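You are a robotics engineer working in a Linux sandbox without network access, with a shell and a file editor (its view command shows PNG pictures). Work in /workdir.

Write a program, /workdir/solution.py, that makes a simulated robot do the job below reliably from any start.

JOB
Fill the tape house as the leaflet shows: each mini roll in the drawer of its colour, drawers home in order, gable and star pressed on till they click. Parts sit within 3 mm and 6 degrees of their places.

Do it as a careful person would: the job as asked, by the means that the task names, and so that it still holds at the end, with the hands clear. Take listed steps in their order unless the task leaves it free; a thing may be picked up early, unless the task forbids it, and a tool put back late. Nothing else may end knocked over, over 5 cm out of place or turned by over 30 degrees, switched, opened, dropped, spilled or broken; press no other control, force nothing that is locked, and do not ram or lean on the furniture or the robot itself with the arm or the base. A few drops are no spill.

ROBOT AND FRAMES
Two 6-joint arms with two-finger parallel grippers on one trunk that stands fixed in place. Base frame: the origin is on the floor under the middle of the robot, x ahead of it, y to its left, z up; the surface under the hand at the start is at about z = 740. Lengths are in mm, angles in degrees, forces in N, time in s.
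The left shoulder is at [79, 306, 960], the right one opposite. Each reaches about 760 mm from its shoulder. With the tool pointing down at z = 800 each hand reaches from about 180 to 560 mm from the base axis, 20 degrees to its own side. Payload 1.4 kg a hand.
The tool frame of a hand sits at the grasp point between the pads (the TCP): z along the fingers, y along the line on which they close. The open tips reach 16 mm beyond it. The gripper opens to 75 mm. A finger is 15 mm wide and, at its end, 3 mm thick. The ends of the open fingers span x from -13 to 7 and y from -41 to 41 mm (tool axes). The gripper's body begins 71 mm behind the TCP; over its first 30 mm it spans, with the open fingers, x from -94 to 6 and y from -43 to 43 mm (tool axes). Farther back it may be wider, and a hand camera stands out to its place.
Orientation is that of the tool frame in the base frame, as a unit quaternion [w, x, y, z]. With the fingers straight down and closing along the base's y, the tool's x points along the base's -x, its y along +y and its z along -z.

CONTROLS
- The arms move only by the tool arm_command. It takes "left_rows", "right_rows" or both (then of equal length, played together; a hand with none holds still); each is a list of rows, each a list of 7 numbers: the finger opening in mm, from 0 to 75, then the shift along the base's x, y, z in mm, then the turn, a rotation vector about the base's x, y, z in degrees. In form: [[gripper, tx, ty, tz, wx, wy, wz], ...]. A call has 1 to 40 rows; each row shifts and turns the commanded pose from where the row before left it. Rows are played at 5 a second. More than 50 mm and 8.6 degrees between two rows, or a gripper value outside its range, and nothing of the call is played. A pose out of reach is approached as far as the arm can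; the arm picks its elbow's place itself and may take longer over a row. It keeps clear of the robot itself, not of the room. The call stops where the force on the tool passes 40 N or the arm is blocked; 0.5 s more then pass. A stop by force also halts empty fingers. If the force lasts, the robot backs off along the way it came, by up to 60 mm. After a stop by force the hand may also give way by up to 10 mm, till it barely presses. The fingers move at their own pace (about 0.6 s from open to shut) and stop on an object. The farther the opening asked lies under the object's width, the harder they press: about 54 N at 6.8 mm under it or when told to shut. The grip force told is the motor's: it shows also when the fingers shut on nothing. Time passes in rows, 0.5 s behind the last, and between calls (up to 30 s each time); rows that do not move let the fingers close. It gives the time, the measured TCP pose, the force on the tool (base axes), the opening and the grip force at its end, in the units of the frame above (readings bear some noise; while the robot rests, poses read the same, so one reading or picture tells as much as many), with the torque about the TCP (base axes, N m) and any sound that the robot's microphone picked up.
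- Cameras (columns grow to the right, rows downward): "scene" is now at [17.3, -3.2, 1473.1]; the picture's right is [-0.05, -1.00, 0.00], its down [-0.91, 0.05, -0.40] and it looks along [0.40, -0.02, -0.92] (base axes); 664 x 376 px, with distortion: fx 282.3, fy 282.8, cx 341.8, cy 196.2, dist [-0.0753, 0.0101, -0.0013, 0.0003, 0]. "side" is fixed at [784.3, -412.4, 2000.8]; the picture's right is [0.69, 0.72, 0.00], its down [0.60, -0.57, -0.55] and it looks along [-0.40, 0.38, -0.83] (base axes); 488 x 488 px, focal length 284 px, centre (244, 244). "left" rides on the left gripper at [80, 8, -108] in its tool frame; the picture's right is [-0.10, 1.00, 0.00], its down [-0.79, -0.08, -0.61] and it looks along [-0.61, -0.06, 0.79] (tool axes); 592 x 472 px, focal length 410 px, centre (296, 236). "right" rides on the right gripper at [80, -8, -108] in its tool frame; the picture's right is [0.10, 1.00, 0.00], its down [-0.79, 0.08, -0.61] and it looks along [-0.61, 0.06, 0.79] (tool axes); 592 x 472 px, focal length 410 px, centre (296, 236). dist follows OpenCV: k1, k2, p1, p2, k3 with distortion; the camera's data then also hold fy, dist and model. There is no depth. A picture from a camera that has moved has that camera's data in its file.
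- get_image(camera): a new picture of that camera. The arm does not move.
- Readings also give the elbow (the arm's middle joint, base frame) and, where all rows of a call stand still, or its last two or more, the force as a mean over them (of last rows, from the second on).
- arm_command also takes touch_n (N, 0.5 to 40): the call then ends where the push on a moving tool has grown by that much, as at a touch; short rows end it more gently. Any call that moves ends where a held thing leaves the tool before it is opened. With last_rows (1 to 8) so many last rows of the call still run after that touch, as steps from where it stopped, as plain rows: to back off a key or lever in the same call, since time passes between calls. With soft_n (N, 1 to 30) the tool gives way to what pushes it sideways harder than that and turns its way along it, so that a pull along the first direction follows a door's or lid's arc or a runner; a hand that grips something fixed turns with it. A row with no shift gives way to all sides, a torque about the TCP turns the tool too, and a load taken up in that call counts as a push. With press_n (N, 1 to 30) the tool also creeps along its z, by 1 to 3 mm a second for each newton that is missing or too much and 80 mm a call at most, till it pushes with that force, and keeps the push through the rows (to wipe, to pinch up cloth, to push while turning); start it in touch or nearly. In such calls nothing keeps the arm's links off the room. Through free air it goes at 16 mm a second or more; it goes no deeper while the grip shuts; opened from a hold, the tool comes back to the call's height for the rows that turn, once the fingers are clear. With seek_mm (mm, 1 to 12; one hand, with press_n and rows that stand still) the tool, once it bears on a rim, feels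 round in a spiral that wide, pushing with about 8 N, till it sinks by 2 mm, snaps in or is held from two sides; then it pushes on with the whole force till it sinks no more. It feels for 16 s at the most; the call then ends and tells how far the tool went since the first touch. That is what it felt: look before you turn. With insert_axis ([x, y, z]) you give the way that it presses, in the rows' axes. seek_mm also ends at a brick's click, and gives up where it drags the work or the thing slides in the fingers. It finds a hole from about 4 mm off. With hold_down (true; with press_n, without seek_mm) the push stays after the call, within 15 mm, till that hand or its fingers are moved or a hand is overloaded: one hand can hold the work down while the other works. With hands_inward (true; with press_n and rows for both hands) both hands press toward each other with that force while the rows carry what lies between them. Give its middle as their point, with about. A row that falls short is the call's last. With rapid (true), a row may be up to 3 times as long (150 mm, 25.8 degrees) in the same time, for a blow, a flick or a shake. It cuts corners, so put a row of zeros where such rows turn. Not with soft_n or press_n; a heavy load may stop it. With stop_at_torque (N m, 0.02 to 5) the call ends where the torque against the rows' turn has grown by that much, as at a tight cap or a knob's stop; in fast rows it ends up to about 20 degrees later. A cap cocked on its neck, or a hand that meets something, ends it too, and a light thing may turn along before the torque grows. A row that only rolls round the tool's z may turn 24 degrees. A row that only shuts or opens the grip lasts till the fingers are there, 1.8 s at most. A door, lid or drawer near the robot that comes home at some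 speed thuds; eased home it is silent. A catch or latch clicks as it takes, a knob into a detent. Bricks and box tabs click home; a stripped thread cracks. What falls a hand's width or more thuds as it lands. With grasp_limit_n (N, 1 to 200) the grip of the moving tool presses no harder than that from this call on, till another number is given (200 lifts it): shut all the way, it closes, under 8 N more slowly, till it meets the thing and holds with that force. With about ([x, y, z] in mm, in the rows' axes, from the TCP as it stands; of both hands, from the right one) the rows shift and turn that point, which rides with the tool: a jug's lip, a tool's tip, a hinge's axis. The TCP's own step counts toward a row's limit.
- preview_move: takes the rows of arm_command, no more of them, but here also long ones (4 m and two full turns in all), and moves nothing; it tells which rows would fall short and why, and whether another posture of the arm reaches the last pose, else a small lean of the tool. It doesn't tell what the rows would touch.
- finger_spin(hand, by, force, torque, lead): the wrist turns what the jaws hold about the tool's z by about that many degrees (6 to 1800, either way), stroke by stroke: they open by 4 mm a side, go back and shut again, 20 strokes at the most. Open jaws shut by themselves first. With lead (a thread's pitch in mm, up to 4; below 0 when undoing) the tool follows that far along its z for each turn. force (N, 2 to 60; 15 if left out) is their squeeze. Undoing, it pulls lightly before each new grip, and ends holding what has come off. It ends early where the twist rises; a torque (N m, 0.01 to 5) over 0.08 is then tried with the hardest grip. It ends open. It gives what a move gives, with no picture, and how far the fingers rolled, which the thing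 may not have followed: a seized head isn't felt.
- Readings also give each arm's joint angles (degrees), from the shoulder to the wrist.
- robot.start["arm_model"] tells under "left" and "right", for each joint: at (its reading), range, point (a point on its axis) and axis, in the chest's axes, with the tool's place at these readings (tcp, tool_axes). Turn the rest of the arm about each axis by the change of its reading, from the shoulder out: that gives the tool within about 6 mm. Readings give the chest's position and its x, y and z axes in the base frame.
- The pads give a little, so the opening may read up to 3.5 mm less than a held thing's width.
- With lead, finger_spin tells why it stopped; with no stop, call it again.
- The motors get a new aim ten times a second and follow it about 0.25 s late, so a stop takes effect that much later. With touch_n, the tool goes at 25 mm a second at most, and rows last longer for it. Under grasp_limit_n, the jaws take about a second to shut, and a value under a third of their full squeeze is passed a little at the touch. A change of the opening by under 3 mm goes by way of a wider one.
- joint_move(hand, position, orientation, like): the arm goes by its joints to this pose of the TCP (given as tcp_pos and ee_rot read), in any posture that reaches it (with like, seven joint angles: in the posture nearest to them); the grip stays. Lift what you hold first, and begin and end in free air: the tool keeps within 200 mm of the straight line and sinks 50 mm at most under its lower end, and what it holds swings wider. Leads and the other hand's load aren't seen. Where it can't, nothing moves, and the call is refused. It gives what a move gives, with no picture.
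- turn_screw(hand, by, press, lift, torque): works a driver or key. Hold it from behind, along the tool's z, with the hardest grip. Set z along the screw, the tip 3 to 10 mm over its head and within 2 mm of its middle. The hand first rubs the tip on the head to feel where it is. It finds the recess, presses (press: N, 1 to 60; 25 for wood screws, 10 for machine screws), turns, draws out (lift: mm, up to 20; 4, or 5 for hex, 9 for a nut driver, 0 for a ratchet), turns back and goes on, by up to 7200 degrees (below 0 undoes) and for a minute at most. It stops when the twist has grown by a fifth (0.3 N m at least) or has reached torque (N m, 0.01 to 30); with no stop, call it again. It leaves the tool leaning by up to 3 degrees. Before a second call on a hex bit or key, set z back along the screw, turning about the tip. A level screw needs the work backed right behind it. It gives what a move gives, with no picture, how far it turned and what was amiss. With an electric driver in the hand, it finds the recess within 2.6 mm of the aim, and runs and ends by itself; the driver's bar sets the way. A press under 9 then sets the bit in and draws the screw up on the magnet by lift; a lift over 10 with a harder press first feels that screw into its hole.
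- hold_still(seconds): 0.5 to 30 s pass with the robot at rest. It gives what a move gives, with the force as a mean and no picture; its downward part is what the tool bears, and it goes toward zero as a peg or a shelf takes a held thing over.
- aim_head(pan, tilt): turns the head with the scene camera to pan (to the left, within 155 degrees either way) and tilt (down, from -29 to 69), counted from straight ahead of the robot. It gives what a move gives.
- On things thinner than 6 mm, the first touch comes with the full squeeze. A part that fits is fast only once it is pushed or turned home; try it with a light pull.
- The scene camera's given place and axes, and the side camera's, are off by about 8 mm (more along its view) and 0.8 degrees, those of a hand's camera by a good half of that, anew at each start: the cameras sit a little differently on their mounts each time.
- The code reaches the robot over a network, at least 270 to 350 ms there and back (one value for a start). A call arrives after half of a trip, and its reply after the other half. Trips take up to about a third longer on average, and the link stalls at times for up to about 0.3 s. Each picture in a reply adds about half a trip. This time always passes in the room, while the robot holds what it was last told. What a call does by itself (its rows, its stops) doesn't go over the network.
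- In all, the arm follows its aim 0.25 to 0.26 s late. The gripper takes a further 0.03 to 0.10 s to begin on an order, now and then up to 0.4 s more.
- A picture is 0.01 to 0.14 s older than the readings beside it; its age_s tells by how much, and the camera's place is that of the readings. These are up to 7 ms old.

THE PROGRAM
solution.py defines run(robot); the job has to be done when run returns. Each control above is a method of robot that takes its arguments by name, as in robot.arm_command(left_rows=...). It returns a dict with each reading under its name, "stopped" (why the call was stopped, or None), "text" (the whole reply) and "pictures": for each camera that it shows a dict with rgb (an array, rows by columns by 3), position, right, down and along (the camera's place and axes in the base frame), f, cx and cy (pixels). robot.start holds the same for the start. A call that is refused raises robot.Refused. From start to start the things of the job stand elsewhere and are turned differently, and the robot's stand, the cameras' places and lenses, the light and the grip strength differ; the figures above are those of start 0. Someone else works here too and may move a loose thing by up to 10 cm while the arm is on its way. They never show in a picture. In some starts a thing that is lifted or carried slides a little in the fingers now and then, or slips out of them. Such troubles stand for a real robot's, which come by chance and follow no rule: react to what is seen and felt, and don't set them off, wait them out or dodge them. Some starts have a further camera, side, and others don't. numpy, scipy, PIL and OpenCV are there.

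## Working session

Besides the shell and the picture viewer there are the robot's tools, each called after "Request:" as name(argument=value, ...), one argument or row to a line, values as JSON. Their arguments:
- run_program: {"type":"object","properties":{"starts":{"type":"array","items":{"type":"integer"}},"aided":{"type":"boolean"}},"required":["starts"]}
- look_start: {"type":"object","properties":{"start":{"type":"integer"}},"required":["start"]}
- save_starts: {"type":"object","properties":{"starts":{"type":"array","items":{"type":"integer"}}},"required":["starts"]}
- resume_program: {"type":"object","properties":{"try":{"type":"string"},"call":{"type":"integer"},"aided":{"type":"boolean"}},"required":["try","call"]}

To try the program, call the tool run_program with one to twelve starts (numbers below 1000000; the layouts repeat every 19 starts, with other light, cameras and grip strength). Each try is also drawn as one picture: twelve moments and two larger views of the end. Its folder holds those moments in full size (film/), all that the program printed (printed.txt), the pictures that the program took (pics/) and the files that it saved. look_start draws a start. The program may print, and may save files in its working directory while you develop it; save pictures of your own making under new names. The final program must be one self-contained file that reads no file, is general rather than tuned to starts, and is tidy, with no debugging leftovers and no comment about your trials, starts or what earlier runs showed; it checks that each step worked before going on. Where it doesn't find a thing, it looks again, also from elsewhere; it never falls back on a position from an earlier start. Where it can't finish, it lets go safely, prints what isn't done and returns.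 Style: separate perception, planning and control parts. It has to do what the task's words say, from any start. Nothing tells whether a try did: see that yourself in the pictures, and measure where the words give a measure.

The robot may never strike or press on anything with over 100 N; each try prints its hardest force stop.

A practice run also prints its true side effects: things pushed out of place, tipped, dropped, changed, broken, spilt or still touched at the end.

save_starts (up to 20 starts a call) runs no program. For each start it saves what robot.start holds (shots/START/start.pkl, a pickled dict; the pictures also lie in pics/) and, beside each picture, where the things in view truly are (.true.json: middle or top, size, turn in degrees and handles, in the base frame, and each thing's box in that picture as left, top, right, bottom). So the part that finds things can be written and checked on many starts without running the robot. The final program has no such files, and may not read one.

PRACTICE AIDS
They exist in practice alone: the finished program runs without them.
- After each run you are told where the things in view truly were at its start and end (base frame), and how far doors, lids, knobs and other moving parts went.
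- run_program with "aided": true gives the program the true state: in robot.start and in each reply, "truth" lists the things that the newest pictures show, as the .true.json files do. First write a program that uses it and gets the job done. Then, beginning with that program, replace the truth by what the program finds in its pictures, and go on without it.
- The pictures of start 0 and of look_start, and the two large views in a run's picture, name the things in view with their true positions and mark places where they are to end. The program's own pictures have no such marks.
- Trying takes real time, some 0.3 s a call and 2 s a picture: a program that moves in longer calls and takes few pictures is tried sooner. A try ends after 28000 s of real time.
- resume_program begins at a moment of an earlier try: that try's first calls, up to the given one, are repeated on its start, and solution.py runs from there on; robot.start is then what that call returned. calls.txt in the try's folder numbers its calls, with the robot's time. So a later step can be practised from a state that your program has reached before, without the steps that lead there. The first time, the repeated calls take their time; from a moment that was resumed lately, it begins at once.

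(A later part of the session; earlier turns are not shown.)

```bash
cd /workdir/dev; tail -48 ../runs/028_start111/notes.txt | cut -c1-170; echo; tail -60 ../runs/028_start130/notes.txt | cut -c1-170
```

```text
[82 150] release left
[84 153]    str err [ 0.2  1.1  1.1 -0.1  0.5  0.1] w67.3 
[85 153]    see white drawer 0.63/1.00 m0
[85 153] carry_out green roll Move(left c61 w35 tilt40 tw0@2 -> [500. 225.] yaw0 [])
[85 153] pick left green roll Grasp(w35 tilt40)
[87 157]    see green roll 0.62/1.00 m0
[88 160]    str err [-0.5 -2.5  1.9  0.1 -0.2 -0.4] w54.6 
[89 160]    see green roll 0.56/1.00 m0
[90 162]    nudge [ 0.4 -2.7  1.7] -> [-1.1 -0.  -0.5] J [1, 2, 3, 4, 5, 6]
[91 162]    see green roll 0.50/1.00 m0
[91 162] clasp left green roll Grasp(w35 tilt40)
[93 166]    str err [ 0.1 -0.  -0.6  0.2  0.4  0. ] w33.9 
[94 166]    see green roll 0.50/0.98 m0 [-0.2 -0.  -0.1  0.   1.   0. ]
[94 166] set_down left
[97 173]    str err [-1.   0.  -0.4  0.   0.   0.1] w33.9 
[97 173] release left
[99 176]    str err [ 0.1  1.  -0.2 -0.1 -0.3 -0.1] w54.9 
[100 176]    see green roll 0.60/1.00 m0
[100 176] carry_out red drawer Move(right c33 w48 tilt15 tw0@0 -> [348.  21.] yaw0 [])
[100 176] pick right red drawer Grasp(w48 tilt15)
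[103 184]    see red drawer 0.70/1.00 m0
[104 187]    str err [-1.2  1.2  0.8  0.1  0.2 -0.2] w68.4 
[105 187]    see red drawer 0.63/1.00 m0
[105 187] clasp right red drawer Grasp(w48 tilt15)
[107 191]    str err [-1.6  0.2 -0.8  0.   0.  -0. ] w47.4 
[108 191]    see red drawer 0.61/0.91 m0 [ 0.3  0.   0.6 -0.  -0.1  0. ]
[108 191] set_down right
[111 197]    str err [-0.3 -1.5 -0.7 -0.3  0.3 -0.1] w47.4 
[111 197] release right
[113 200]    str err [ 0.1 -1.  -0.5 -0.2  0.2 -0.1] w67.5 
[114 200]    see red drawer 0.60/1.00 m0
[114 200] pick left red roll Grasp(w35 tilt0)
[117 209]    see red roll 0.73/1.00 m0
[117 209] !! the red roll has moved
[117 209] find orange roll
[119 213] stow red
[119 213] make_way get at the red roll
[119 213] !! there is no way to get at the red roll
[119 213] stow red
[119 213] make_way get at the red roll
[119 213] !! there is no way to get at the red roll
[119 213] stow red
[119 213] make_way get at the red roll
[119 213] !! there is no way to get at the red roll
[119 213] stow red
[119 213] make_way get at the red roll
[119 213] !! there is no way to get at the red roll
[119 213] GIVE UP 

[224 375]    str err [ 1.2 -1.3  0.1 -0.2 -0.  -0.1] w25.7 
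[225 379]    str err [ 0.3  1.5 -2.1  0.1  0.1  0.3] w70.1 
[226 379]    see house 0.64/0.81 m0 red drawer 0.57/0.34 m0 [-0.1  0.1 -0.  -0.   0.  -0.5]
[226 379] stow white
[226 379] pick left white roll Grasp(w35 tilt30)
[228 384]    see white roll 0.55/1.00 m0
[229 386]    str err [-4.3  0.8 -3.1  0.5  0.5 -0.1] w55.1 
[230 386]    see white roll 0.51/1.00 m0
[231 388]    nudge [-2.7  1.1 -3.7] -> [-0.6  0.3 -1.7] J [1, 2, 3, 4, 5, 6]
[232 388]    see white roll 0.61/1.00 m0
[232 388] clasp left white roll Grasp(w35 tilt30)
[234 392]    str err [-1.6  1.5 -3.6  0.3  0.4 -0. ] w34.2 
[235 392]    see white roll 0.47/0.96 m0 [-0.1  0.1 -0.9 -0.3 -0.1  0. ]
[235 392] drop_in left white drawer
[237 400]    see white drawer 0.62/0.88 m0 white roll 0.50/0.97 m0 [-0.2  0.1 -1.  -0.1 -0.1 -0. ]
[238 402]    str err [-1.7 -1.   1.5  0.   0.3 -0.2] w34.2 
[239 402]    see white drawer 0.61/0.78 m0 white roll 0.50/0.97 m0 [-0.2  0.1 -1.  -0.1 -0.2  0. ]
[240 404]    nudge [-2.3 -2.1  1.1] -> [-1.7 -0.7 -1.1] J [1, 2, 3, 4, 5, 6]
[241 404]    see white drawer 0.58/0.73 m0 white roll 0.47/0.97 m0 [-0.3  0.2 -0.9 -0.  -0.2  0. ]
[242 406]    nudge [-1.8 -1.2 -1.4] -> [-1.1 -0.1 -1.2] J [1, 2, 3, 4, 5, 6]
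[243 406]    see white drawer 0.58/0.75 m0 white roll 0.45/0.97 m0 [-0.3  0.2 -0.9  0.  -0.2  0. ]
[244 408]    nudge [-1.1 -0.1 -1. ] -> [-1.  -0.1 -1.1] J [1, 2, 3, 4, 5, 6]
[245 408]    see white drawer 0.58/0.74 m0 white roll 0.45/0.97 m0 [-0.3  0.2 -0.9  0.  -0.2 -0. ]
[246 410]    nudge [-1.2 -0.1 -1.1] -> [-1.1 -0.1 -1.2] J [1, 2, 3, 4, 5, 6]
[247 410]    see white drawer 0.59/0.74 m0 white roll 0.46/0.97 m0 [-0.3  0.2 -0.9  0.1 -0.3 -0. ]
[248 413]    nudge [-1.3 -0.1 -1.2] -> [-1.4 -0.1 -1.3] J [1, 2, 3, 4, 5, 6]
[249 413]    see white drawer 0.60/0.72 m0 white roll 0.47/0.97 m0 [-0.3  0.3 -0.9  0.1 -0.3  0. ]
[250 415]    nudge [-1.4 -0.1 -1.4] -> [-1.4 -0.1 -1.6] J [1, 2, 3, 4, 5, 6]
[251 415]    see white drawer 0.61/0.72 m0 white roll 0.46/0.97 m0 [-0.3  0.3 -0.9  0.1 -0.3  0. ]
[252 417]    nudge [-1.4 -0.1 -1.5] -> [ 2.   0.2 -0.6] J [1, 2, 3, 4, 5, 6]
[253 417]    see white drawer 0.64/0.81 m0 white roll 0.49/0.97 m0 [-0.3  0.3 -0.9  0.1 -0.3 -0. ]
[253 417] release left
[255 420]    str err [-0.1  0.3 -1.6  0.1  0.1  0. ] w49.9 
[256 420]    see white drawer 0.66/1.00 m0 white roll 0.57/0.75 m0 [ 0.9  0.1  0.   0.  -0.   0. ]
[256 420]    off_aim [0.9 0.1]
[256 420] pick left white drawer Grasp(w48 tilt33)
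[258 423]    see white drawer 0.65/0.94 m0
[259 426]    str err [ 0.3 -0.2 -0.5 -0.2  0.1 -0.1] w68.0 
[260 426]    see white drawer 0.51/1.00 m0
[260 426] clasp left white drawer Grasp(w48 tilt33)
[262 430]    str err [-1.2 -0.2 -1.3 -0.1  0.2  0.1] w47.6 
[263 430]    see white drawer 0.51/0.94 m0 [0.7 0.  0.2 0.1 0.4 0.1]
[263 430] approach
[266 434]    see house 0.58/0.83 m0 white drawer 0.36/0.93 m0 [-5.7  0.4  3.7 -0.5 -5.5  0.4]
[267 439]    str err [-0.2  1.  -1.4  0.1 -0.3 -0.1] w47.3 
[269 439]    see house 0.57/0.83 m0 white drawer 0.29/0.91 m0 [-4.3  0.7  7.7 -0.5 -6.6  1.5]
[269 439] run
[270 442]    str err [-0.8  1.5 -2.4 -0.2  0.3  0.1] w47.3 
[272 442] !! the white drawer does not show where it should
[272 442]    see house 0.57/0.82 m0 white drawer None m7 [-4.3  0.7  7.7 -0.5 -6.6  1.5]
[273 445]    str err [-0.8 -0.6 -1.9  0.3  0.3 -0.3] w47.3 
[274 446] !! there is no way to set the white drawer down
[275 447] !! there is no way to set the white drawer down
[276 448] !! there is no way to set the white drawer down
[277 450] !! there is no way to set the white drawer down
[277 450] GIVE UP 
[277 450] !! there is no way to set the white drawer down
[278 453]    str err [ 4.9 -3.6 15.7 -0.3 -2.3  0.8] w47.2 
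[278 453] release left
[280 456]    str err [-1.  -0.5 -0.7 -0.2  0.1 -0.2] w68.5 
```

```bash
cd /workdir/dev; cat s1.py t2.py sh1.py u4.py; cat src/60_routes*
```

```text
# s1.py run n : replays, pickles the world state (things, arms) to /tmp/state.pkl
from replay import *
def setup(G):
    sv=G['survey']
    def survey(W):
        G['WW']=W;return sv(W)
    G['survey']=survey
G=replay(sys.argv[1],int(sys.argv[2]),setup=setup,quiet=True);W=G['WW']
T=[(G['NOUNS'][t.shape],t.name,t.pose,W.things.index(t.bearer) if t.bearer in W.things else None,t.first_pose) for t in W.things]
pickle.dump((T,[a.faults for a in W.arms],W.rims,[a.joints for a in W.arms]),open(sys.argv[3],'wb'))
for n,nm,P,b,h in T:
    if b is None: print(n,nm,P[:2,3].round(),round(G['yaw_of'](P)),end='; ')
print(W.rims,[a.faults.round(1) for a in W.arms])
# load a dumped state into the mock:  from t2 import load; G,g,W,kit=load('/tmp/s65.pkl')
import mock,pickle,types,numpy as np
def load(f,L=8):
    G=mock.build(L,'e20.py',True);g=types.SimpleNamespace(**G)
    job=g.Job(types.SimpleNamespace(Refused=KeyError));W=job.world
    T,F,rims,J=pickle.load(open(f,'rb'));W.rims=rims
    for a,fl,j in zip(W.arms,F,J): W.estimate.mean[a.slot]=fl;a.read(j,0);a.aim=a.joints
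    SH={v:k for k,v in g.NOUNS.items()};ts=[];kit={}
    for n,nm,P,b,h in T:
        t=W.create(SH[n]);t.name=nm;t.seen=3;t.put_on_table(P,g.sliding(1,1));t.first_pose=h;ts.append(t)
        kit[(t.shape,nm) if t.shape in g.SMALL else t.shape]=t
    for t,(n,nm,P,b,h) in zip(ts,T):
        if b is not None: t.put(ts[b],g.inverse(T[b][2])@P,g.floating(.1,.1))
    job.kit=kit
    return G,g,W,job
if __name__=='__main__':
    import top,cv2,sys
    G,g,W,job=load(sys.argv[1]);cv2.imwrite('/workdir/v/a.png',top.top(G,W,title=''))
    for t in W.things:
        if not t.bearer: print(t,t.pose[:2,3].round(),round(g.yaw_of(t.pose)))
# show pictures at calls with model overlay: sh1.py run n1 n2 ... [-n] (-n: use current solution.py)
from replay import *
import lib
run=sys.argv[1];ns=[int(a) for a in sys.argv[2:] if a.isdigit()];ims=[];sc=float(os.environ.get('SC',1.3));crop=eval(os.environ.get('CROP','None'))
def setup(G):
    ob=G['World'].observe
    def observe(s,arm,pic,wanted=()):
        v=ob(s,arm,pic,wanted)
        if G['R'].n in ns:
            ims.append(lib.draw(pic,[(t.shape,v.guess(t)) for t in s.things],sc,crop,screens=v.hands()))
            print(G['R'].n,[(G['NOUNS'][t.shape],t.colour,round(t.sighting.support,2) if t.sighting else None,t.missed) for t in s.things if v.coverage(t)>3])
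        return v
    G['World'].observe=observe
G=replay(run,max(ns)+1,src='/workdir/solution.py' if '-n' in sys.argv else None,setup=setup,quiet=True)
lib.tile(ims,min(len(ims),int(os.environ.get('COLS',2))))
from replay import *
run=sys.argv[1];a,b=map(int,sys.argv[2:4]);E=entries(run)
for n in range(a,b):
    r=E[n][2];T=r.get('truth')
    print(n,E[n][0][:5],r.get('heard',''),r.get('left_tcp_pos',''),r.get('left_gripper_width',''),r.get('left_grip_force',''),r.get('left_ft_force',''),[(t['name'],t['centre'],t['yaw'],t['tilt']) for t in (T or []) if sys.argv[4] in t['name']] if T else '')
# =============================================================================
# Planning: room around the arm, and routes through it
# =============================================================================

def balls(points, radius):
    return np.c_[points, np.full(len(points), radius)]


FINGER_BALLS = np.vstack([balls(finger.skin, 0.0) for finger in FINGERS.values()])
BODY_BALLS = np.vstack([balls(box(np.linspace(-82, -6, 5), np.linspace(-44, 44, 6), (-78, -92)), 13.0),
                        balls(box((-87, -74), np.linspace(-34, 34, 5), [-51]), 9.0),
                        balls(box([-44], [0], (-115, -140, -165)), 42.0), balls(box((0, 25, 50), [0], [-122]), 15.0),
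                        balls(box([81], (-8, 8), [-112]), 17.5)])
FINGER_SIDES = np.repeat(list(FINGERS), [len(finger.skin) for finger in FINGERS.values()])
# The forearm and the wrist, with the distance that the robot keeps between its arms.
LINKS = [Shape([prism(circle(radius, 8, (x, 0)), 2, (-50, length))], 50.0)
         for radius, x, length in ((70, FOREARM[0] / 2, 260), (60, 0, 95))]
FAR = 40.0
SCREENS = {HOUSE: 8.0, GABLE: 8.0, LEAFLET: 14.0}  # Tall things, and the room that a line of sight needs from them.
# The robot's body, as the height and the front of a low part and a high part.
TRUNK = ((865.0, 187.0), (1000.0, 95.0))


def placed(things):
    """Things as obstacles: shapes with poses."""
    return [(thing.shape, thing.pose) for thing in things]


def arm_parts(arm, tool, opening):
    """An arm from its elbow on as obstacles, with its tool at a pose."""
    frames = arm.frames(arm.solve(tool))
    return [*hand_parts(tool, opening), (WRIST, tool), *zip(LINKS, frames[2:4])]


def skin_of(things, frame):
    """Points all over some things, in a frame."""
    return np.vstack([np.zeros((0, 3)), *(carry(inverse(frame) @ thing.pose, thing.shape.skin) for thing in things)])


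def room_among(obstacles, points, radii=0.0):
    """For each row of points, the least distance of their balls from any obstacle."""
    radii = np.broadcast_to(radii, points.shape[1])
    room = np.full(len(points), FAR)
    low, high = points.min(axis=1) - radii.max(), points.max(axis=1) + radii.max()
    for shape, place in obstacles:
        corners = carry(place, box(*shape.bulk.bounds.T))
        bottom, top = corners.min(axis=0) - 0.7 * FAR, corners.max(axis=0) + 0.7 * FAR
        rows = np.flatnonzero(((low < top) & (high > bottom)).all(axis=1))
        near = points[rows]
        row, column = np.nonzero(((near + radii[:, None] > bottom) & (near - radii[:, None] < top)).all(axis=2))
        if len(row):
            gaps = shape.bulk.distance(carry(inverse(place), near[row, column])) - radii[column]
            np.minimum.at(room, rows[row], gaps)
    return room


class Space:
    """The room that an arm, and what it holds, has among the things.

    A wall may stand at the table's rim, unless the arm already is beyond it.
    """

    def __init__(self, world, arm, ignore=(), with_other_hand=False):
        self.world, self.arm = world, arm
        load = skin_of([thing for thing in world.things if thing.root is arm and thing not in ignore], arm.pose)
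        self.carried = np.vstack([FINGER_BALLS, BODY_BALLS, balls(load, 0.0)])
        self.obstacles = placed(thing for thing in world.things if thing.root is not arm and thing not in ignore)
        self.obstacles += [part for other in world.arms if with_other_hand and other is not arm
                           for part in arm_parts(other, other.pose, other.opening)]
        points, radii = self.balls(arm.pose[None], arm.joints[None], np.array([arm.opening]))
        self.beyond_rim = max(RIM_WIDTH, (radii - world.inside_rims(points)).max() + 3.0)

    def balls(self, tools, joints, openings):
        """The centres of the balls that fill the load, the hand and the forearm, and their radii."""
        frames = self.arm.frames(joints)
        hand = carry(tools, self.carried[:, :3])
        hand[:, :len(FINGER_SIDES)] += FINGER_SIDES[:, None] * (tools[:, :3, 1] * openings[:, None] / 2)[:, None]
        links = [carry(frames[2], box([FOREARM[0] / 2], [0], (0, 65, 130, 195))),
                 carry(frames[3], [(0, 0, 0), (0, 0, 50)])]
        return np.concatenate([hand, *links], axis=1), np.r_[self.carried[:, 3], np.full(6, 45.0)]

    def room(self, tools, openings, least_slack=1.5):
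        """The room at each tool pose: below zero in a collision or out of reach."""
        joints = self.arm.solve(tools)
        room = np.full(len(tools), -50.0)
        able = slack(joints) > least_slack
        if able.any():
            points, radii = self.balls(tools[able], joints[able], np.broadcast_to(openings, len(tools))[able])
            inside = self.world.inside_rims(points) + self.beyond_rim - radii
            as_read = carry(self.arm.chain.tool(joints[able]), BODY_BALLS[:, :3])
            ahead = [np.maximum(as_read[..., 2] - top, as_read[..., 0] - front) for top, front in TRUNK]
            room[able] = np.min([room_among(self.obstacles, points, radii), inside.min(axis=1),
                                 (np.min(ahead, axis=0) - BODY_BALLS[:, 3]).min(axis=1) + 5.0,
                                 (points[..., 2] - radii).min(axis=1) - TABLE], axis=0)
        return room

    def blind(self, tools, heights=0.0):
        """Whether something tall hides the fingers' place at each tool pose from the camera, raised by some height."""
        tips = carry(tools, [(0, 0, 10)])
        eyes = carry(shift(z=heights) @ tools, [self.arm.mount[:3, 3]])
        sight = eyes + (tips - eyes) * np.linspace(0, 0.73, 9)[:, None]
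        hidden = [(room_among([part], sight) < SCREENS[part[0]]) & (room_among([part], tips) > 2)
                  for part in self.obstacles if part[0] in SCREENS]
        return np.any([np.zeros(len(tools)), *hidden], axis=0)


def to_polar(arm, tool):
    """A tool pose as bearing, radius and height from the shoulder's axis, twist, and two angles of swing."""
    x, y, _ = tool[:3, 3] - arm.chain.shoulder
    bearing = math.degrees(math.atan2(y, x))
    hand = turn("z", -bearing) @ tool @ FINGERS_DOWN
    twist = yaw_of(hand)
    return np.r_[bearing, math.hypot(x, y), tool[2, 3], twist, turn_vector((turn("z", -twist) @ hand)[:3, :3])[:2]]


def from_polar(arm, polar):
    bearing, radius, height, twist = polar.T[:4]
    swing = identities([len(polar)])
    swing[:, :3, :3] = Rotation.from_rotvec(np.c_[polar[:, 4:], np.zeros(len(polar))], degrees=True).as_matrix()
    return upright(*arm.chain.shoulder[:2], height, bearing) @ upright(radius, 0, 0, twist) @ swing @ FINGERS_DOWN


POLAR_SCALE = np.array([7.5, 1.0, 1.0, 3.0, 4.0, 4.0])


def route(space, start, goal, opening, wanted_room=12.0):
    """Tool poses that lead from start to goal clear of all things, low where possible; None if there is no way."""
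    arm = space.arm
    ends = np.array([to_polar(arm, start), to_polar(arm, goal)])
    lifts, pulls = grid((0, 30, 65, 100, 150, 210), (0, 70, 160))
    detours = np.c_[np.zeros(len(lifts)), -pulls, lifts, np.zeros((len(lifts), 3))][1:]
    nodes = np.vstack([ends, *(end + detours for end in ends)])
    nodes = np.vstack([nodes, *(np.c_[nodes[2:, :3], np.tile(end[3:], (len(nodes) - 2, 1))] for end in ends)])
    nodes = nodes[np.sort(np.unique(np.c_[nodes, np.arange(len(nodes)) == 1].round(), axis=0, return_index=True)[1])]
    least_slack = min(1.5, slack(arm.solve(start)) - 1.0)
    rooms = space.room(from_polar(arm, nodes), opening, least_slack)
    if rooms[1] <= -50:
        return None
    ends_room = rooms[:2].clip(None, wanted_room)
    nodes = nodes[(rooms > wanted_room) | (np.arange(len(nodes)) < 2)]
    lengths = np.linalg.norm((nodes[:, None] - nodes) * POLAR_SCALE, axis=2)
    costs, legs = lengths + 30.0, {}
    while True:
        way = shortest_way(costs)
        if way is None:
            return None
        for a, b in zip(way, way[1:]):
            if (a, b) not in legs:
                leg = np.linspace(nodes[a], nodes[b], int(lengths[a, b] / 14) + 2)
                from_ends = np.linalg.norm((leg[:, None] - ends) * POLAR_SCALE, axis=2)
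                needed = np.where(from_ends < 45, ends_room - 1.0, (ends_room - 1.0).clip(0) + 0.15 * (from_ends - 45))
                legs[a, b] = from_polar(arm, leg)
                if (space.room(legs[a, b], opening, least_slack) < needed.min(axis=1).clip(None, wanted_room))[1:].any():
                    costs[a, b] = np.inf
                    break
        else:
            return np.concatenate([legs[a, b] for a, b in zip(way, way[1:])])


def shortest_way(costs):
    """The cheapest chain of nodes from node 0 to node 1."""
    total, before = np.full(len(costs), np.inf), np.zeros(len(costs), int)
    total[0] = 0.0
    for _ in range(4):
        through = total[:, None] + costs
        better = through.min(axis=0) < total
        total[better], before[better] = through.min(axis=0)[better], through.argmin(axis=0)[better]
    way = [1]
    while np.isfinite(total[1]) and way[0] != 0:
        way.insert(0, before[way[0]])
    return way if way[0] == 0 else None


def best_view(world, weights, highest_only=False):
    """The arm and tool pose from which the most of the weighted table spots show, and how well each one does."""
    options = []
    wanted = np.flatnonzero(weights > 0.03 * weights.max())
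    stations = ((280, 1000), (430, 960), (380, 900), (520, 940), (550, 890))[:2 if highest_only else None]
    bearings, yaws, tilts = grid(np.arange(-42, 43, 14), (-60, -30, 0, 30, 60), (0, 15, 30))
    for arm in world.arms:
        tools = np.concatenate([upright(*arm.chain.shoulder[:2], height, bearings) @ shift(radius)
                                @ pointing(yaws, tilts) for radius, height in stations])
        if arm.chain.side not in world.rims:
            tools = tools[arm.chain.side * (tools[:, 1, 3] - arm.chain.shoulder[1]) < -30]
        tools = tools[Space(world, arm).room(tools, arm.opening) > 25]
        points = carry(inverse(tools @ arm.mount), TABLE_SPOTS[wanted])
        across, down = (points[..., k] / points[..., 2].clip(1) for k in (0, 1))
        inside = (np.abs(across) < 0.62) & (down > -0.48) & (down < np.where(np.abs(across) > 0.3, 0.4, -0.05))
        scores = inside * plainness(points)
        for k in np.argsort(-(scores @ weights[wanted]))[:40]:
            shown = np.zeros(len(weights))
            shown[wanted] = scores[k]
            for thing in world.things:
                if thing.shape not in SMALL and shown.any():
                    back = inverse(thing.pose)
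                    eye = (back @ tools[k] @ arm.mount)[:3, 3]
                    shown[shown > 0] *= ~thing.shape.bulk.hides(carry(back, TABLE_SPOTS[shown > 0]), eye)
            way = np.abs(arm.solve(tools[k]) - arm.joints).max()
            options.append((shown @ weights / (1 + way / 200), arm, tools[k], shown))
    return max(options, key=lambda option: option[0])[1:]
```

```bash
cd /workdir/dev; (python3 u4.py ../runs/028_start130 258 281 "little drawer" | cut -c1-200 | head -40; python3 sh1.py ../runs/028_start130 263 266 269 272) 2>&1 | tail -45
```

```text
258 get_i      [('little drawer', [483.0, 105.0, 808.0], -91.0, 0), ('little drawer', [461.0, 327.0, 753.0], -90.0, 0), ('little drawer', [394.0, -468.0, 753.0], -107.0, 0), ('little drawer', [518.0, 
259 arm_c  [445.0, 330.4, 770.7] 68.0 0.0 [-0.3, -0.4, 2.4] [('little drawer', [483.0, 105.0, 808.0], -91.0, 0), ('little drawer', [461.0, 327.0, 753.0], -90.0, 0), ('little drawer', [394.0, -468.0, 7
260 get_i      [('little drawer', [483.0, 105.0, 808.0], -91.0, 0), ('little drawer', [461.0, 327.0, 753.0], -90.0, 0), ('little drawer', [394.0, -468.0, 753.0], -107.0, 0), ('little drawer', [518.0, 
261 arm_c  [444.8, 330.0, 770.3] 47.6 20.1 [0.9, 0.6, 3.3] [('little drawer', [483.0, 105.0, 808.0], -91.0, 0), ('little drawer', [461.0, 327.0, 753.0], -89.0, 0), ('little drawer', [394.0, -468.0, 75
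262 arm_c  [444.1, 329.5, 781.6] 47.6 20.0 [-0.4, 0.6, -3.0] [('little drawer', [483.0, 105.0, 808.0], -91.0, 0), ('little drawer', [460.0, 327.0, 763.0], -89.0, 0), ('little drawer', [394.0, -468.0, 
263 get_i      [('little drawer', [483.0, 105.0, 808.0], -91.0, 0), ('little drawer', [460.0, 327.0, 763.0], -89.0, 0), ('little drawer', [394.0, -468.0, 753.0], -107.0, 0), ('little drawer', [518.0, 
264 arm_c  [382.3, 45.5, 814.1] 47.3 23.1 [-1.6, 2.2, 2.3] [('little drawer', [483.0, 105.0, 808.0], -91.0, 0), ('little drawer', [409.0, 57.0, 785.0], -98.0, 15), ('little drawer', [394.0, -468.0, 75
265 get_i      [('little drawer', [483.0, 105.0, 808.0], -91.0, 0), ('little drawer', [409.0, 57.0, 785.0], -98.0, 15), ('little drawer', [394.0, -468.0, 753.0], -107.0, 0), ('little drawer', [518.0, 
266 get_i      [('little drawer', [483.0, 105.0, 808.0], -91.0, 0), ('little drawer', [409.0, 56.0, 785.0], -98.0, 15), ('little drawer', [394.0, -468.0, 753.0], -107.0, 0), ('little drawer', [518.0, 
267 arm_c  [395.7, 46.5, 813.6] 47.3 23.1 [-3.0, 1.5, 0.6] [('little drawer', [483.0, 105.0, 808.0], -91.0, 0), ('little drawer', [419.0, 56.0, 784.0], -98.0, 20), ('little drawer', [394.0, -468.0, 75
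268 get_i      [('little drawer', [483.0, 105.0, 808.0], -91.0, 0), ('little drawer', [419.0, 56.0, 784.0], -98.0, 20), ('little drawer', [394.0, -468.0, 753.0], -107.0, 0), ('little drawer', [518.0, 
269 get_i      [('little drawer', [483.0, 105.0, 808.0], -91.0, 0), ('little drawer', [419.0, 56.0, 784.0], -98.0, 20), ('little drawer', [394.0, -468.0, 753.0], -107.0, 0), ('little drawer', [518.0, 
270 arm_c  [407.5, 45.9, 811.2] 47.3 23.1 [-3.6, 2.8, 1.7] [('little drawer', [483.0, 105.0, 808.0], -91.0, 0), ('little drawer', [429.0, 55.0, 781.0], -99.0, 22), ('little drawer', [394.0, -468.0, 75
271 get_i      [('little drawer', [483.0, 105.0, 808.0], -91.0, 0), ('little drawer', [429.0, 55.0, 781.0], -99.0, 22), ('little drawer', [394.0, -468.0, 753.0], -107.0, 0), ('little drawer', [518.0, 
272 get_i      [('little drawer', [483.0, 105.0, 808.0], -91.0, 0), ('little drawer', [429.0, 55.0, 781.0], -99.0, 22), ('little drawer', [394.0, -468.0, 753.0], -107.0, 0), ('little drawer', [518.0, 
273 arm_c  [398.8, 43.8, 809.5] 47.3 23.1 [2.3, -1.4, -2.3] [('little drawer', [483.0, 105.0, 808.0], -91.0, 0), ('little drawer', [422.0, 55.0, 779.0], -99.0, 22), ('little drawer', [394.0, -468.0, 7
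274 arm_c  [398.7, 43.8, 809.6] 47.3 23.2 [3.2, -1.0, -1.5] [('little drawer', [483.0, 105.0, 808.0], -91.0, 0), ('little drawer', [422.0, 55.0, 779.0], -99.0, 22), ('little drawer', [394.0, -468.0, 7
275 arm_c  [398.7, 43.8, 809.6] 47.3 22.9 [3.2, -1.2, -2.2] [('little drawer', [483.0, 105.0, 808.0], -91.0, 0), ('little drawer', [421.0, 55.0, 779.0], -99.0, 22), ('little drawer', [394.0, -468.0, 7
276 arm_c  [398.6, 43.8, 809.6] 47.3 22.8 [2.4, -2.3, -1.7] [('little drawer', [483.0, 105.0, 808.0], -91.0, 0), ('little drawer', [421.0, 55.0, 779.0], -99.0, 22), ('little drawer', [394.0, -468.0, 7
277 arm_c  [398.6, 43.8, 809.6] 47.3 23.1 [2.6, -2.9, -1.5] [('little drawer', [483.0, 105.0, 808.0], -91.0, 0), ('little drawer', [421.0, 55.0, 779.0], -99.0, 22), ('little drawer', [394.0, -468.0, 7
278 arm_c  [402.9, 40.3, 784.5] 47.2 22.8 [-4.9, 3.7, 11.0] [('little drawer', [483.0, 105.0, 808.0], -91.0, 0), ('little drawer', [428.0, 51.0, 759.0], -100.0, 12), ('little drawer', [394.0, -468.0, 
279 arm_c  [397.2, 43.2, 770.1] 68.5 0.1 [-0.8, -0.7, 2.6] [('little drawer', [483.0, 105.0, 808.0], -91.0, 0), ('little drawer', [426.0, 51.0, 753.0], -100.0, 0), ('little drawer', [394.0, -468.0, 75
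280 arm_c  [397.1, 43.2, 802.4] 68.5 0.0 [0.9, -1.0, -3.2] [('little drawer', [483.0, 105.0, 808.0], -91.0, 0), ('little drawer', [426.0, 51.0, 753.0], -100.0, 0), ('little drawer', [394.0, -468.0, 75
263 [('roll', 'white', np.float64(0.67), 0), ('drawer', 'orange', np.float64(0.82), 0), ('drawer', 'white', np.float64(0.51), 0), ('drawer', 'purple', np.float64(0.65), 0), ("gable's rest", None, np.float64(0.73), 0), ('gable', None, np.float64(0.77), 0), ('roll', 'green', np.float64(0.8), 0), ('roll', 'blue', np.float64(0.55), 0), ('roll', 'orange', np.float64(0.54), 0), ('leaflet', None, None, 0)]
266 [('roll', 'white', None, np.int64(2)), ('drawer', 'white', np.float64(0.36), 0), ('house', None, np.float64(0.58), 0), ('roll', 'blue', None, 0), ('drawer', 'yellow', np.float64(0.53), 0), ('roll', 'orange', np.float64(0.49), 0), ('drawer', 'pink', np.float64(0.41), 0), ('leaflet', None, None, 0), ('drawer', 'red', np.float64(0.57), 0), ('roll', 'purple', None, 0), ("star's block", None, None, 0), ('star', None, None, 0), ('roll', 'red', None, 0)]
269 [('roll', 'white', None, np.int64(4)), ('drawer', 'white', np.float64(0.29), 0), ('house', None, np.float64(0.57), 0), ('roll', 'blue', None, 0), ('drawer', 'yellow', np.float64(0.49), 0), ('roll', 'orange', np.float64(0.53), 0), ('drawer', 'pink', np.float64(0.54), 0), ('leaflet', None, np.float64(0.85), 0), ('drawer', 'red', np.float64(0.56), 0), ('roll', 'purple', None, 0), ("star's block", None, None, 0), ('star', None, None, 0), ('roll', 'red', None, 0)]
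272 [('roll', 'white', None, np.int64(6)), ('drawer', 'white', None, np.int64(2)), ('house', None, np.float64(0.57), 0), ('roll', 'blue', None, 0), ('drawer', 'yellow', np.float64(0.58), 0), ('roll', 'orange', np.float64(0.62), 0), ('drawer', 'pink', np.float64(0.56), 0), ('leaflet', None, np.float64(0.85), 0), ('drawer', 'red', np.float64(0.62), 0), ('roll', 'purple', None, 0), ("star's block", None, None, 0), ('star', None, None, 0), ('roll', 'red', None, 0)]
```

View /workdir/v/a.png

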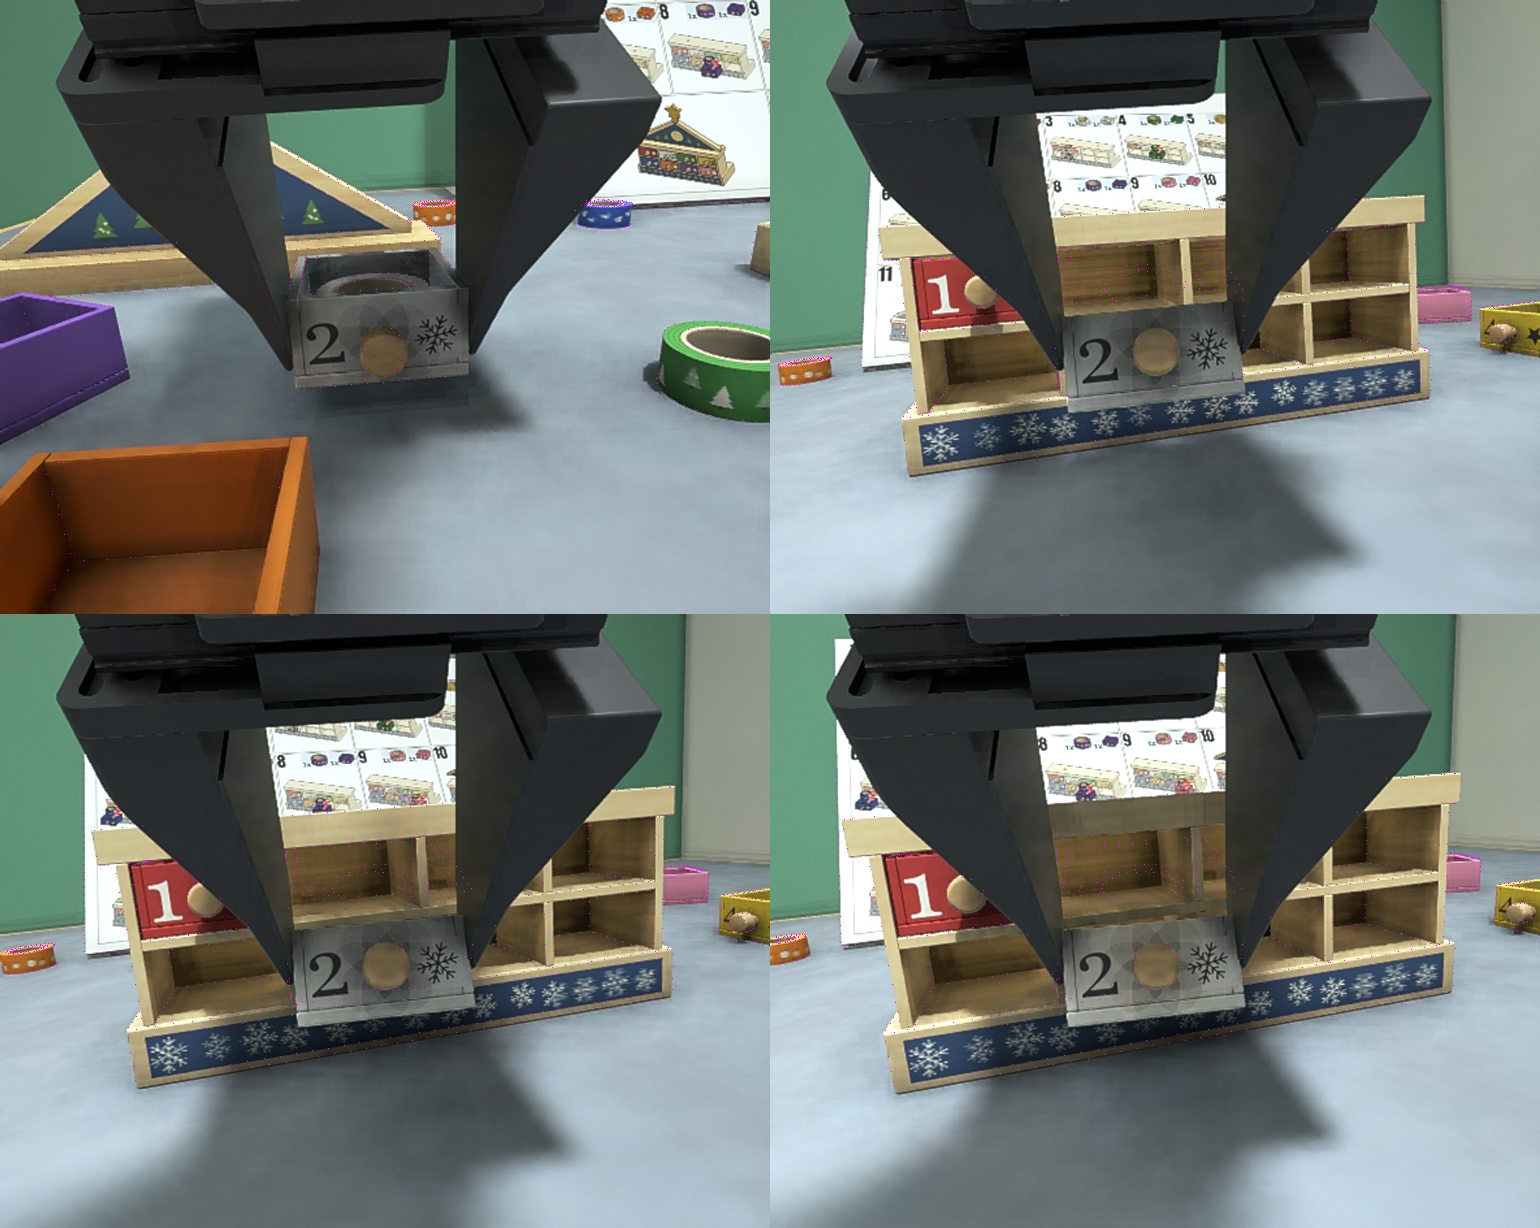

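```bash
cd /workdir/dev; (python3 s1.py ../runs/028_start111 120 /tmp/s111.pkl; echo) & (cat > d6.py <<'E'
from replay import *
def setup(G):
    ms=G['missing_shapes'];last=[None]
    def missing(W):
        r=ms(W)
        k=[G['NOUNS'].get(s,'full') for s in r]
        if (k!=last[0]) or G['R'].n%30<2: print(G['R'].n,k,[(G['NOUNS'][t.shape][0],t.colour,t.seen,t.pose[:2,3].round().tolist()) for t in W.things if t.shape in r and t.shape in G['SMALL']] if len(k)<2 else '')
        last[0]=k
        return r
    G['missing_shapes']=missing
replay(sys.argv[1],int(sys.argv[2]),setup=setup,quiet=True)
E
python3 d6.py ../runs/028_start109 400 | cut -c1-420); wait; head -12 ../runs/028_start109/notes.txt | cut -c1-200
```

```text
Could not finish the red roll and drawer, as there is no way to get at the red roll.
Not done: the red roll and drawer; the white roll and drawer; the green roll and drawer; the yellow roll and drawer; the blue roll and drawer; the orange roll and drawer; the purple roll and drawer; the pink roll and drawer; the gable; putting the gable's rest back; the star; putting the star's block back; the last check; taking the hands away.
calls 120 t 225.2 cpu 33
roll white [ 409. -148.] 0; roll yellow [350. 225.] 0; drawer orange [348. 365.] -2; drawer white [422. 274.] 0; drawer pink [ 640. -274.] -113; drawer yellow [ 473. -202.] -90; house house [440.  22.] 0; gable's rest gable's rest [595. 406.] 2; roll green [500. 225.] 0; roll blue [656. 146.] 0; drawer purple [448. 440.] 149; roll orange [701. 260.] 0; leaflet leaflet [700.  10.] -1; roll pink [ 336. -206.] 0; drawer red [347.  20.] 1; drawer blue [ 523. -450.] -77; roll purple [ 635. -188.] 0; drawer green [ 374. -476.] -17; star's block star's block [ 567. -133.] -2; roll red [204. 421.] 0; {1: (np.float32(14.142687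), np.float64(628.0), np.float64(0.019999999999999907)), -1: (np.float32(12.855974), np.float64(-539.0), np.float64(-8.326672684688674e-17))} [array([  0.3,  -0.1,   0.3,   4. ,   0.5,  -0.1,   0. ,   0.1,   0. ,   0.8,   1.2,   0. ,  -3.5,  -2.4,   1.2,  -0.2,  -0.6,   0. , -10.3,  -2.2,   3.9,  -0.1,  -0.2,  -0.4,  -0.2,  -0.2,  -0.5,
         0. ,  -0. ,   0. ]), array([-0.3,  0.9, -0.6,  4.3, -0.3,  2.9,  0. ,  0. ,  0.1,  0.7,  2. , -0. , -8. , -5.7,  1.2, -0.4, -0.6, -0. ,  2. , -4.1,  5.4, -0.4,  0.1,  0. ,  0.3,  0.3,  1. , -0.1,  0.1, -0. ])]

3 ['roll', 'drawer', 'leaflet', 'full', 'full', 'house'] 
10 ['roll', 'drawer', 'full', 'full', 'house'] 
13 ['roll', 'drawer', 'full'] 
18 ['roll', 'full'] 
20 ['roll'] [('r', 'orange', 3, [439.0, 177.0]), ('r', 'yellow', 5, [416.0, -26.0]), ('r', 'red', 3, [545.0, 109.0]), ('r', 'purple', 2, [373.0, -498.0]), ('r', 'pink', 2, [624.0, -168.0]), ('r', 'green', 2, [649.0, -26.0]), ('r', 'blue', 2, [705.0, -340.0])]
30 ['roll'] [('r', 'orange', 5, [439.0, 172.0]), ('r', 'yellow', 6, [417.0, -31.0]), ('r', 'red', 5, [546.0, 104.0]), ('r', 'purple', 3, [374.0, -502.0]), ('r', 'pink', 2, [625.0, -172.0]), ('r', 'green', 3, [650.0, -30.0]), ('r', 'blue', 4, [707.0, -344.0])]
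30 ['roll'] [('r', 'orange', 5, [439.0, 172.0]), ('r', 'yellow', 6, [417.0, -31.0]), ('r', 'red', 5, [546.0, 104.0]), ('r', 'purple', 3, [374.0, -502.0]), ('r', 'pink', 2, [625.0, -172.0]), ('r', 'green', 3, [650.0, -30.0]), ('r', 'blue', 4, [707.0, -344.0])]
61 ['roll'] [('r', 'orange', 8, [446.0, 171.0]), ('r', 'yellow', 11, [425.0, -32.0]), ('r', 'red', 7, [553.0, 103.0]), ('r', 'purple', 4, [382.0, -504.0]), ('r', 'pink', 10, [633.0, -173.0]), ('r', 'green', 8, [657.0, -32.0]), ('r', 'blue', 9, [715.0, -346.0])]
61 ['roll'] [('r', 'orange', 8, [446.0, 171.0]), ('r', 'yellow', 11, [425.0, -32.0]), ('r', 'red', 7, [553.0, 103.0]), ('r', 'purple', 4, [382.0, -504.0]), ('r', 'pink', 10, [633.0, -173.0]), ('r', 'green', 8, [657.0, -32.0]), ('r', 'blue', 9, [715.0, -346.0])]
91 ['roll'] [('r', 'orange', 15, [447.0, 169.0]), ('r', 'yellow', 18, [425.0, -34.0]), ('r', 'red', 12, [553.0, 101.0]), ('r', 'purple', 4, [382.0, -506.0]), ('r', 'pink', 16, [638.0, -174.0]), ('r', 'green', 14, [658.0, -32.0]), ('r', 'blue', 13, [720.0, -347.0])]
91 ['roll'] [('r', 'orange', 15, [447.0, 169.0]), ('r', 'yellow', 18, [425.0, -34.0]), ('r', 'red', 12, [553.0, 101.0]), ('r', 'purple', 4, [382.0, -506.0]), ('r', 'pink', 16, [638.0, -174.0]), ('r', 'green', 14, [658.0, -32.0]), ('r', 'blue', 13, [720.0, -347.0])]
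150 ['roll'] [('r', 'orange', 22, [449.0, 167.0]), ('r', 'yellow', 25, [427.0, -37.0]), ('r', 'red', 19, [556.0, 98.0]), ('r', 'purple', 4, [384.0, -509.0]), ('r', 'pink', 26, [640.0, -177.0]), ('r', 'green', 28, [660.0, -35.0]), ('r', 'blue', 21, [721.0, -350.0])]
150 ['roll'] [('r', 'orange', 22, [449.0, 167.0]), ('r', 'yellow', 25, [427.0, -37.0]), ('r', 'red', 19, [556.0, 98.0]), ('r', 'purple', 4, [384.0, -509.0]), ('r', 'pink', 26, [640.0, -177.0]), ('r', 'green', 28, [660.0, -35.0]), ('r', 'blue', 21, [721.0, -350.0])]
180 ['roll'] [('r', 'orange', 24, [449.0, 167.0]), ('r', 'yellow', 26, [427.0, -36.0]), ('r', 'red', 20, [556.0, 99.0]), ('r', 'purple', 4, [385.0, -508.0]), ('r', 'pink', 30, [635.0, -177.0]), ('r', 'green', 34, [660.0, -35.0]), ('r', 'blue', 24, [716.0, -349.0])]
180 ['roll'] [('r', 'orange', 24, [449.0, 167.0]), ('r', 'yellow', 26, [427.0, -36.0]), ('r', 'red', 20, [556.0, 99.0]), ('r', 'purple', 4, [385.0, -508.0]), ('r', 'pink', 30, [635.0, -177.0]), ('r', 'green', 34, [660.0, -35.0]), ('r', 'blue', 24, [716.0, -349.0])]
211 ['roll'] [('r', 'orange', 25, [449.0, 167.0]), ('r', 'yellow', 27, [428.0, -36.0]), ('r', 'red', 22, [556.0, 99.0]), ('r', 'purple', 4, [385.0, -508.0]), ('r', 'pink', 40, [635.0, -177.0]), ('r', 'green', 40, [660.0, -35.0]), ('r', 'blue', 32, [717.0, -349.0])]
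211 ['roll'] [('r', 'orange', 25, [449.0, 167.0]), ('r', 'yellow', 27, [428.0, -36.0]), ('r', 'red', 22, [556.0, 99.0]), ('r', 'purple', 4, [385.0, -508.0]), ('r', 'pink', 40, [635.0, -177.0]), ('r', 'green', 40, [660.0, -35.0]), ('r', 'blue', 32, [717.0, -349.0])]
241 ['roll'] [('r', 'orange', 26, [449.0, 167.0]), ('r', 'yellow', 30, [428.0, -36.0]), ('r', 'red', 27, [556.0, 99.0]), ('r', 'purple', 4, [385.0, -508.0]), ('r', 'pink', 50, [635.0, -177.0]), ('r', 'green', 47, [660.0, -34.0]), ('r', 'blue', 40, [718.0, -349.0])]
241 ['roll'] [('r', 'orange', 26, [449.0, 167.0]), ('r', 'yellow', 30, [428.0, -36.0]), ('r', 'red', 27, [556.0, 99.0]), ('r', 'purple', 4, [385.0, -508.0]), ('r', 'pink', 50, [635.0, -177.0]), ('r', 'green', 47, [660.0, -34.0]), ('r', 'blue', 40, [718.0, -349.0])]
270 ['roll'] [('r', 'orange', 28, [451.0, 166.0]), ('r', 'yellow', 32, [429.0, -37.0]), ('r', 'red', 29, [558.0, 98.0]), ('r', 'purple', 4, [386.0, -510.0]), ('r', 'pink', 59, [637.0, -178.0]), ('r', 'green', 52, [662.0, -36.0]), ('r', 'blue', 43, [719.0, -351.0])]
270 ['roll'] [('r', 'orange', 28, [451.0, 166.0]), ('r', 'yellow', 32, [429.0, -37.0]), ('r', 'red', 29, [558.0, 98.0]), ('r', 'purple', 4, [386.0, -510.0]), ('r', 'pink', 59, [637.0, -178.0]), ('r', 'green', 52, [662.0, -36.0]), ('r', 'blue', 43, [719.0, -351.0])]
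300 ['roll'] [('r', 'orange', 31, [452.0, 166.0]), ('r', 'yellow', 32, [430.0, -37.0]), ('r', 'red', 30, [559.0, 98.0]), ('r', 'purple', 4, [387.0, -509.0]), ('r', 'pink', 65, [638.0, -178.0]), ('r', 'green', 55, [663.0, -36.0]), ('r', 'blue', 45, [720.0, -350.0])]
300 ['roll'] [('r', 'orange', 31, [452.0, 166.0]), ('r', 'yellow', 32, [430.0, -37.0]), ('r', 'red', 30, [559.0, 98.0]), ('r', 'purple', 4, [387.0, -509.0]), ('r', 'pink', 65, [638.0, -178.0]), ('r', 'green', 55, [663.0, -36.0]), ('r', 'blue', 45, [720.0, -350.0])]
330 ['roll'] [('r', 'orange', 32, [452.0, 166.0]), ('r', 'yellow', 32, [430.0, -37.0]), ('r', 'red', 30, [559.0, 98.0]), ('r', 'purple', 4, [387.0, -509.0]), ('r', 'pink', 74, [638.0, -178.0]), ('r', 'green', 57, [663.0, -36.0]), ('r', 'blue', 48, [721.0, -350.0])]
330 ['roll'] [('r', 'orange', 32, [452.0, 166.0]), ('r', 'yellow', 32, [430.0, -37.0]), ('r', 'red', 30, [559.0, 98.0]), ('r', 'purple', 4, [387.0, -509.0]), ('r', 'pink', 74, [638.0, -178.0]), ('r', 'green', 57, [663.0, -36.0]), ('r', 'blue', 48, [721.0, -350.0])]
356 [] []
[114 233] !! not all parts of the kit can be found
[227 439] !! not all parts of the kit can be found
[339 619] !! not all parts of the kit can be found
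[356 647] gather
[356 647] bring_near white roll
[356 647] bring_near purple drawer
[356 647] bring_near purple roll
[356 647] bring_near red drawer
[356 647] bring_near orange roll
[356 647] bring_near blue drawer
[356 647] bring_near yellow drawer
[356 647] bring_near yellow roll
```

```bash
cd /workdir/dev; grep -n "TABLE_AREA\b.*=" src/*; cat > d7.py <<'E'
from replay import *
import lib
ims=[]
def setup(G):
    ob=G['World'].observe;fs=G['World'].first_sighting
    def observe(s,arm,pic,wanted=()):
        v=ob(s,arm,pic,wanted)
        p=G['carry'](G['inverse'](arm.camera),np.array([[245,-250,750.]]))
        if pic.sees(p,v.hands())[0]:
            u=pic.pixels(p)[0].astype(int)
            hidden=pic.silhouettes(v.hands(),12)
            c=G['FINDERS'][G['ROLL']].candidates(pic,arm.camera,hidden)
            print(G['R'].n,arm.name,u,p[0,2].round(),[x[:2,3].round().tolist() for x in c if G['gap'](x,G['shift'](245,-250))<40])
            if len(ims)<6: ims.append(pic.rgb[::-1,::-1,::-1])
        return v
    G['World'].observe=observe
    S=G['Sighting']
    def first(s,view,t,place,f):
        near=G['gap'](place,G['shift'](245,-250))<40;r=fs(s,view,t,place,f)
        if near: print('    first',r and round(r.support,2))
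        return r
    G['World'].first_sighting=first
replay(sys.argv[1],int(sys.argv[2]),setup=setup,quiet=True)
lib.tile(ims,3)
E
python3 d7.py ../runs/028_start109 358 | cut -c1-200
```

```text
src/20_shapes.py:6:TABLE_AREA = np.array([(180.0, -800.0), (900.0, 800.0)])
    first None
    first None
28 left [ 91 347] 541.0 [[239.0, -248.0], [255.0, -214.0]]
    first None
34 left [109 215] 432.0 [[240.0, -254.0]]
    first None
    first None
36 left [ 34 243] 458.0 [[238.0, -256.0], [266.0, -226.0]]
    first None
    first None
65 left [ 62 379] 536.0 [[243.0, -253.0], [261.0, -229.0]]
    first None
87 left [ 59 380] 533.0 [[244.0, -252.0]]
    first None
89 left [ 61 379] 535.0 [[245.0, -253.0]]
    first None
    first None
128 left [ 61 379] 536.0 [[244.0, -255.0], [262.0, -231.0]]
    first None
150 left [ 58 379] 534.0 [[247.0, -255.0]]
    first None
    first None
188 left [ 60 379] 535.0 [[247.0, -257.0], [263.0, -231.0]]
    first 0.55
347 right [401  16] 330.0 [[252.0, -258.0]]
356 right [116  47] 333.0 [[251.0, -258.0]]
```

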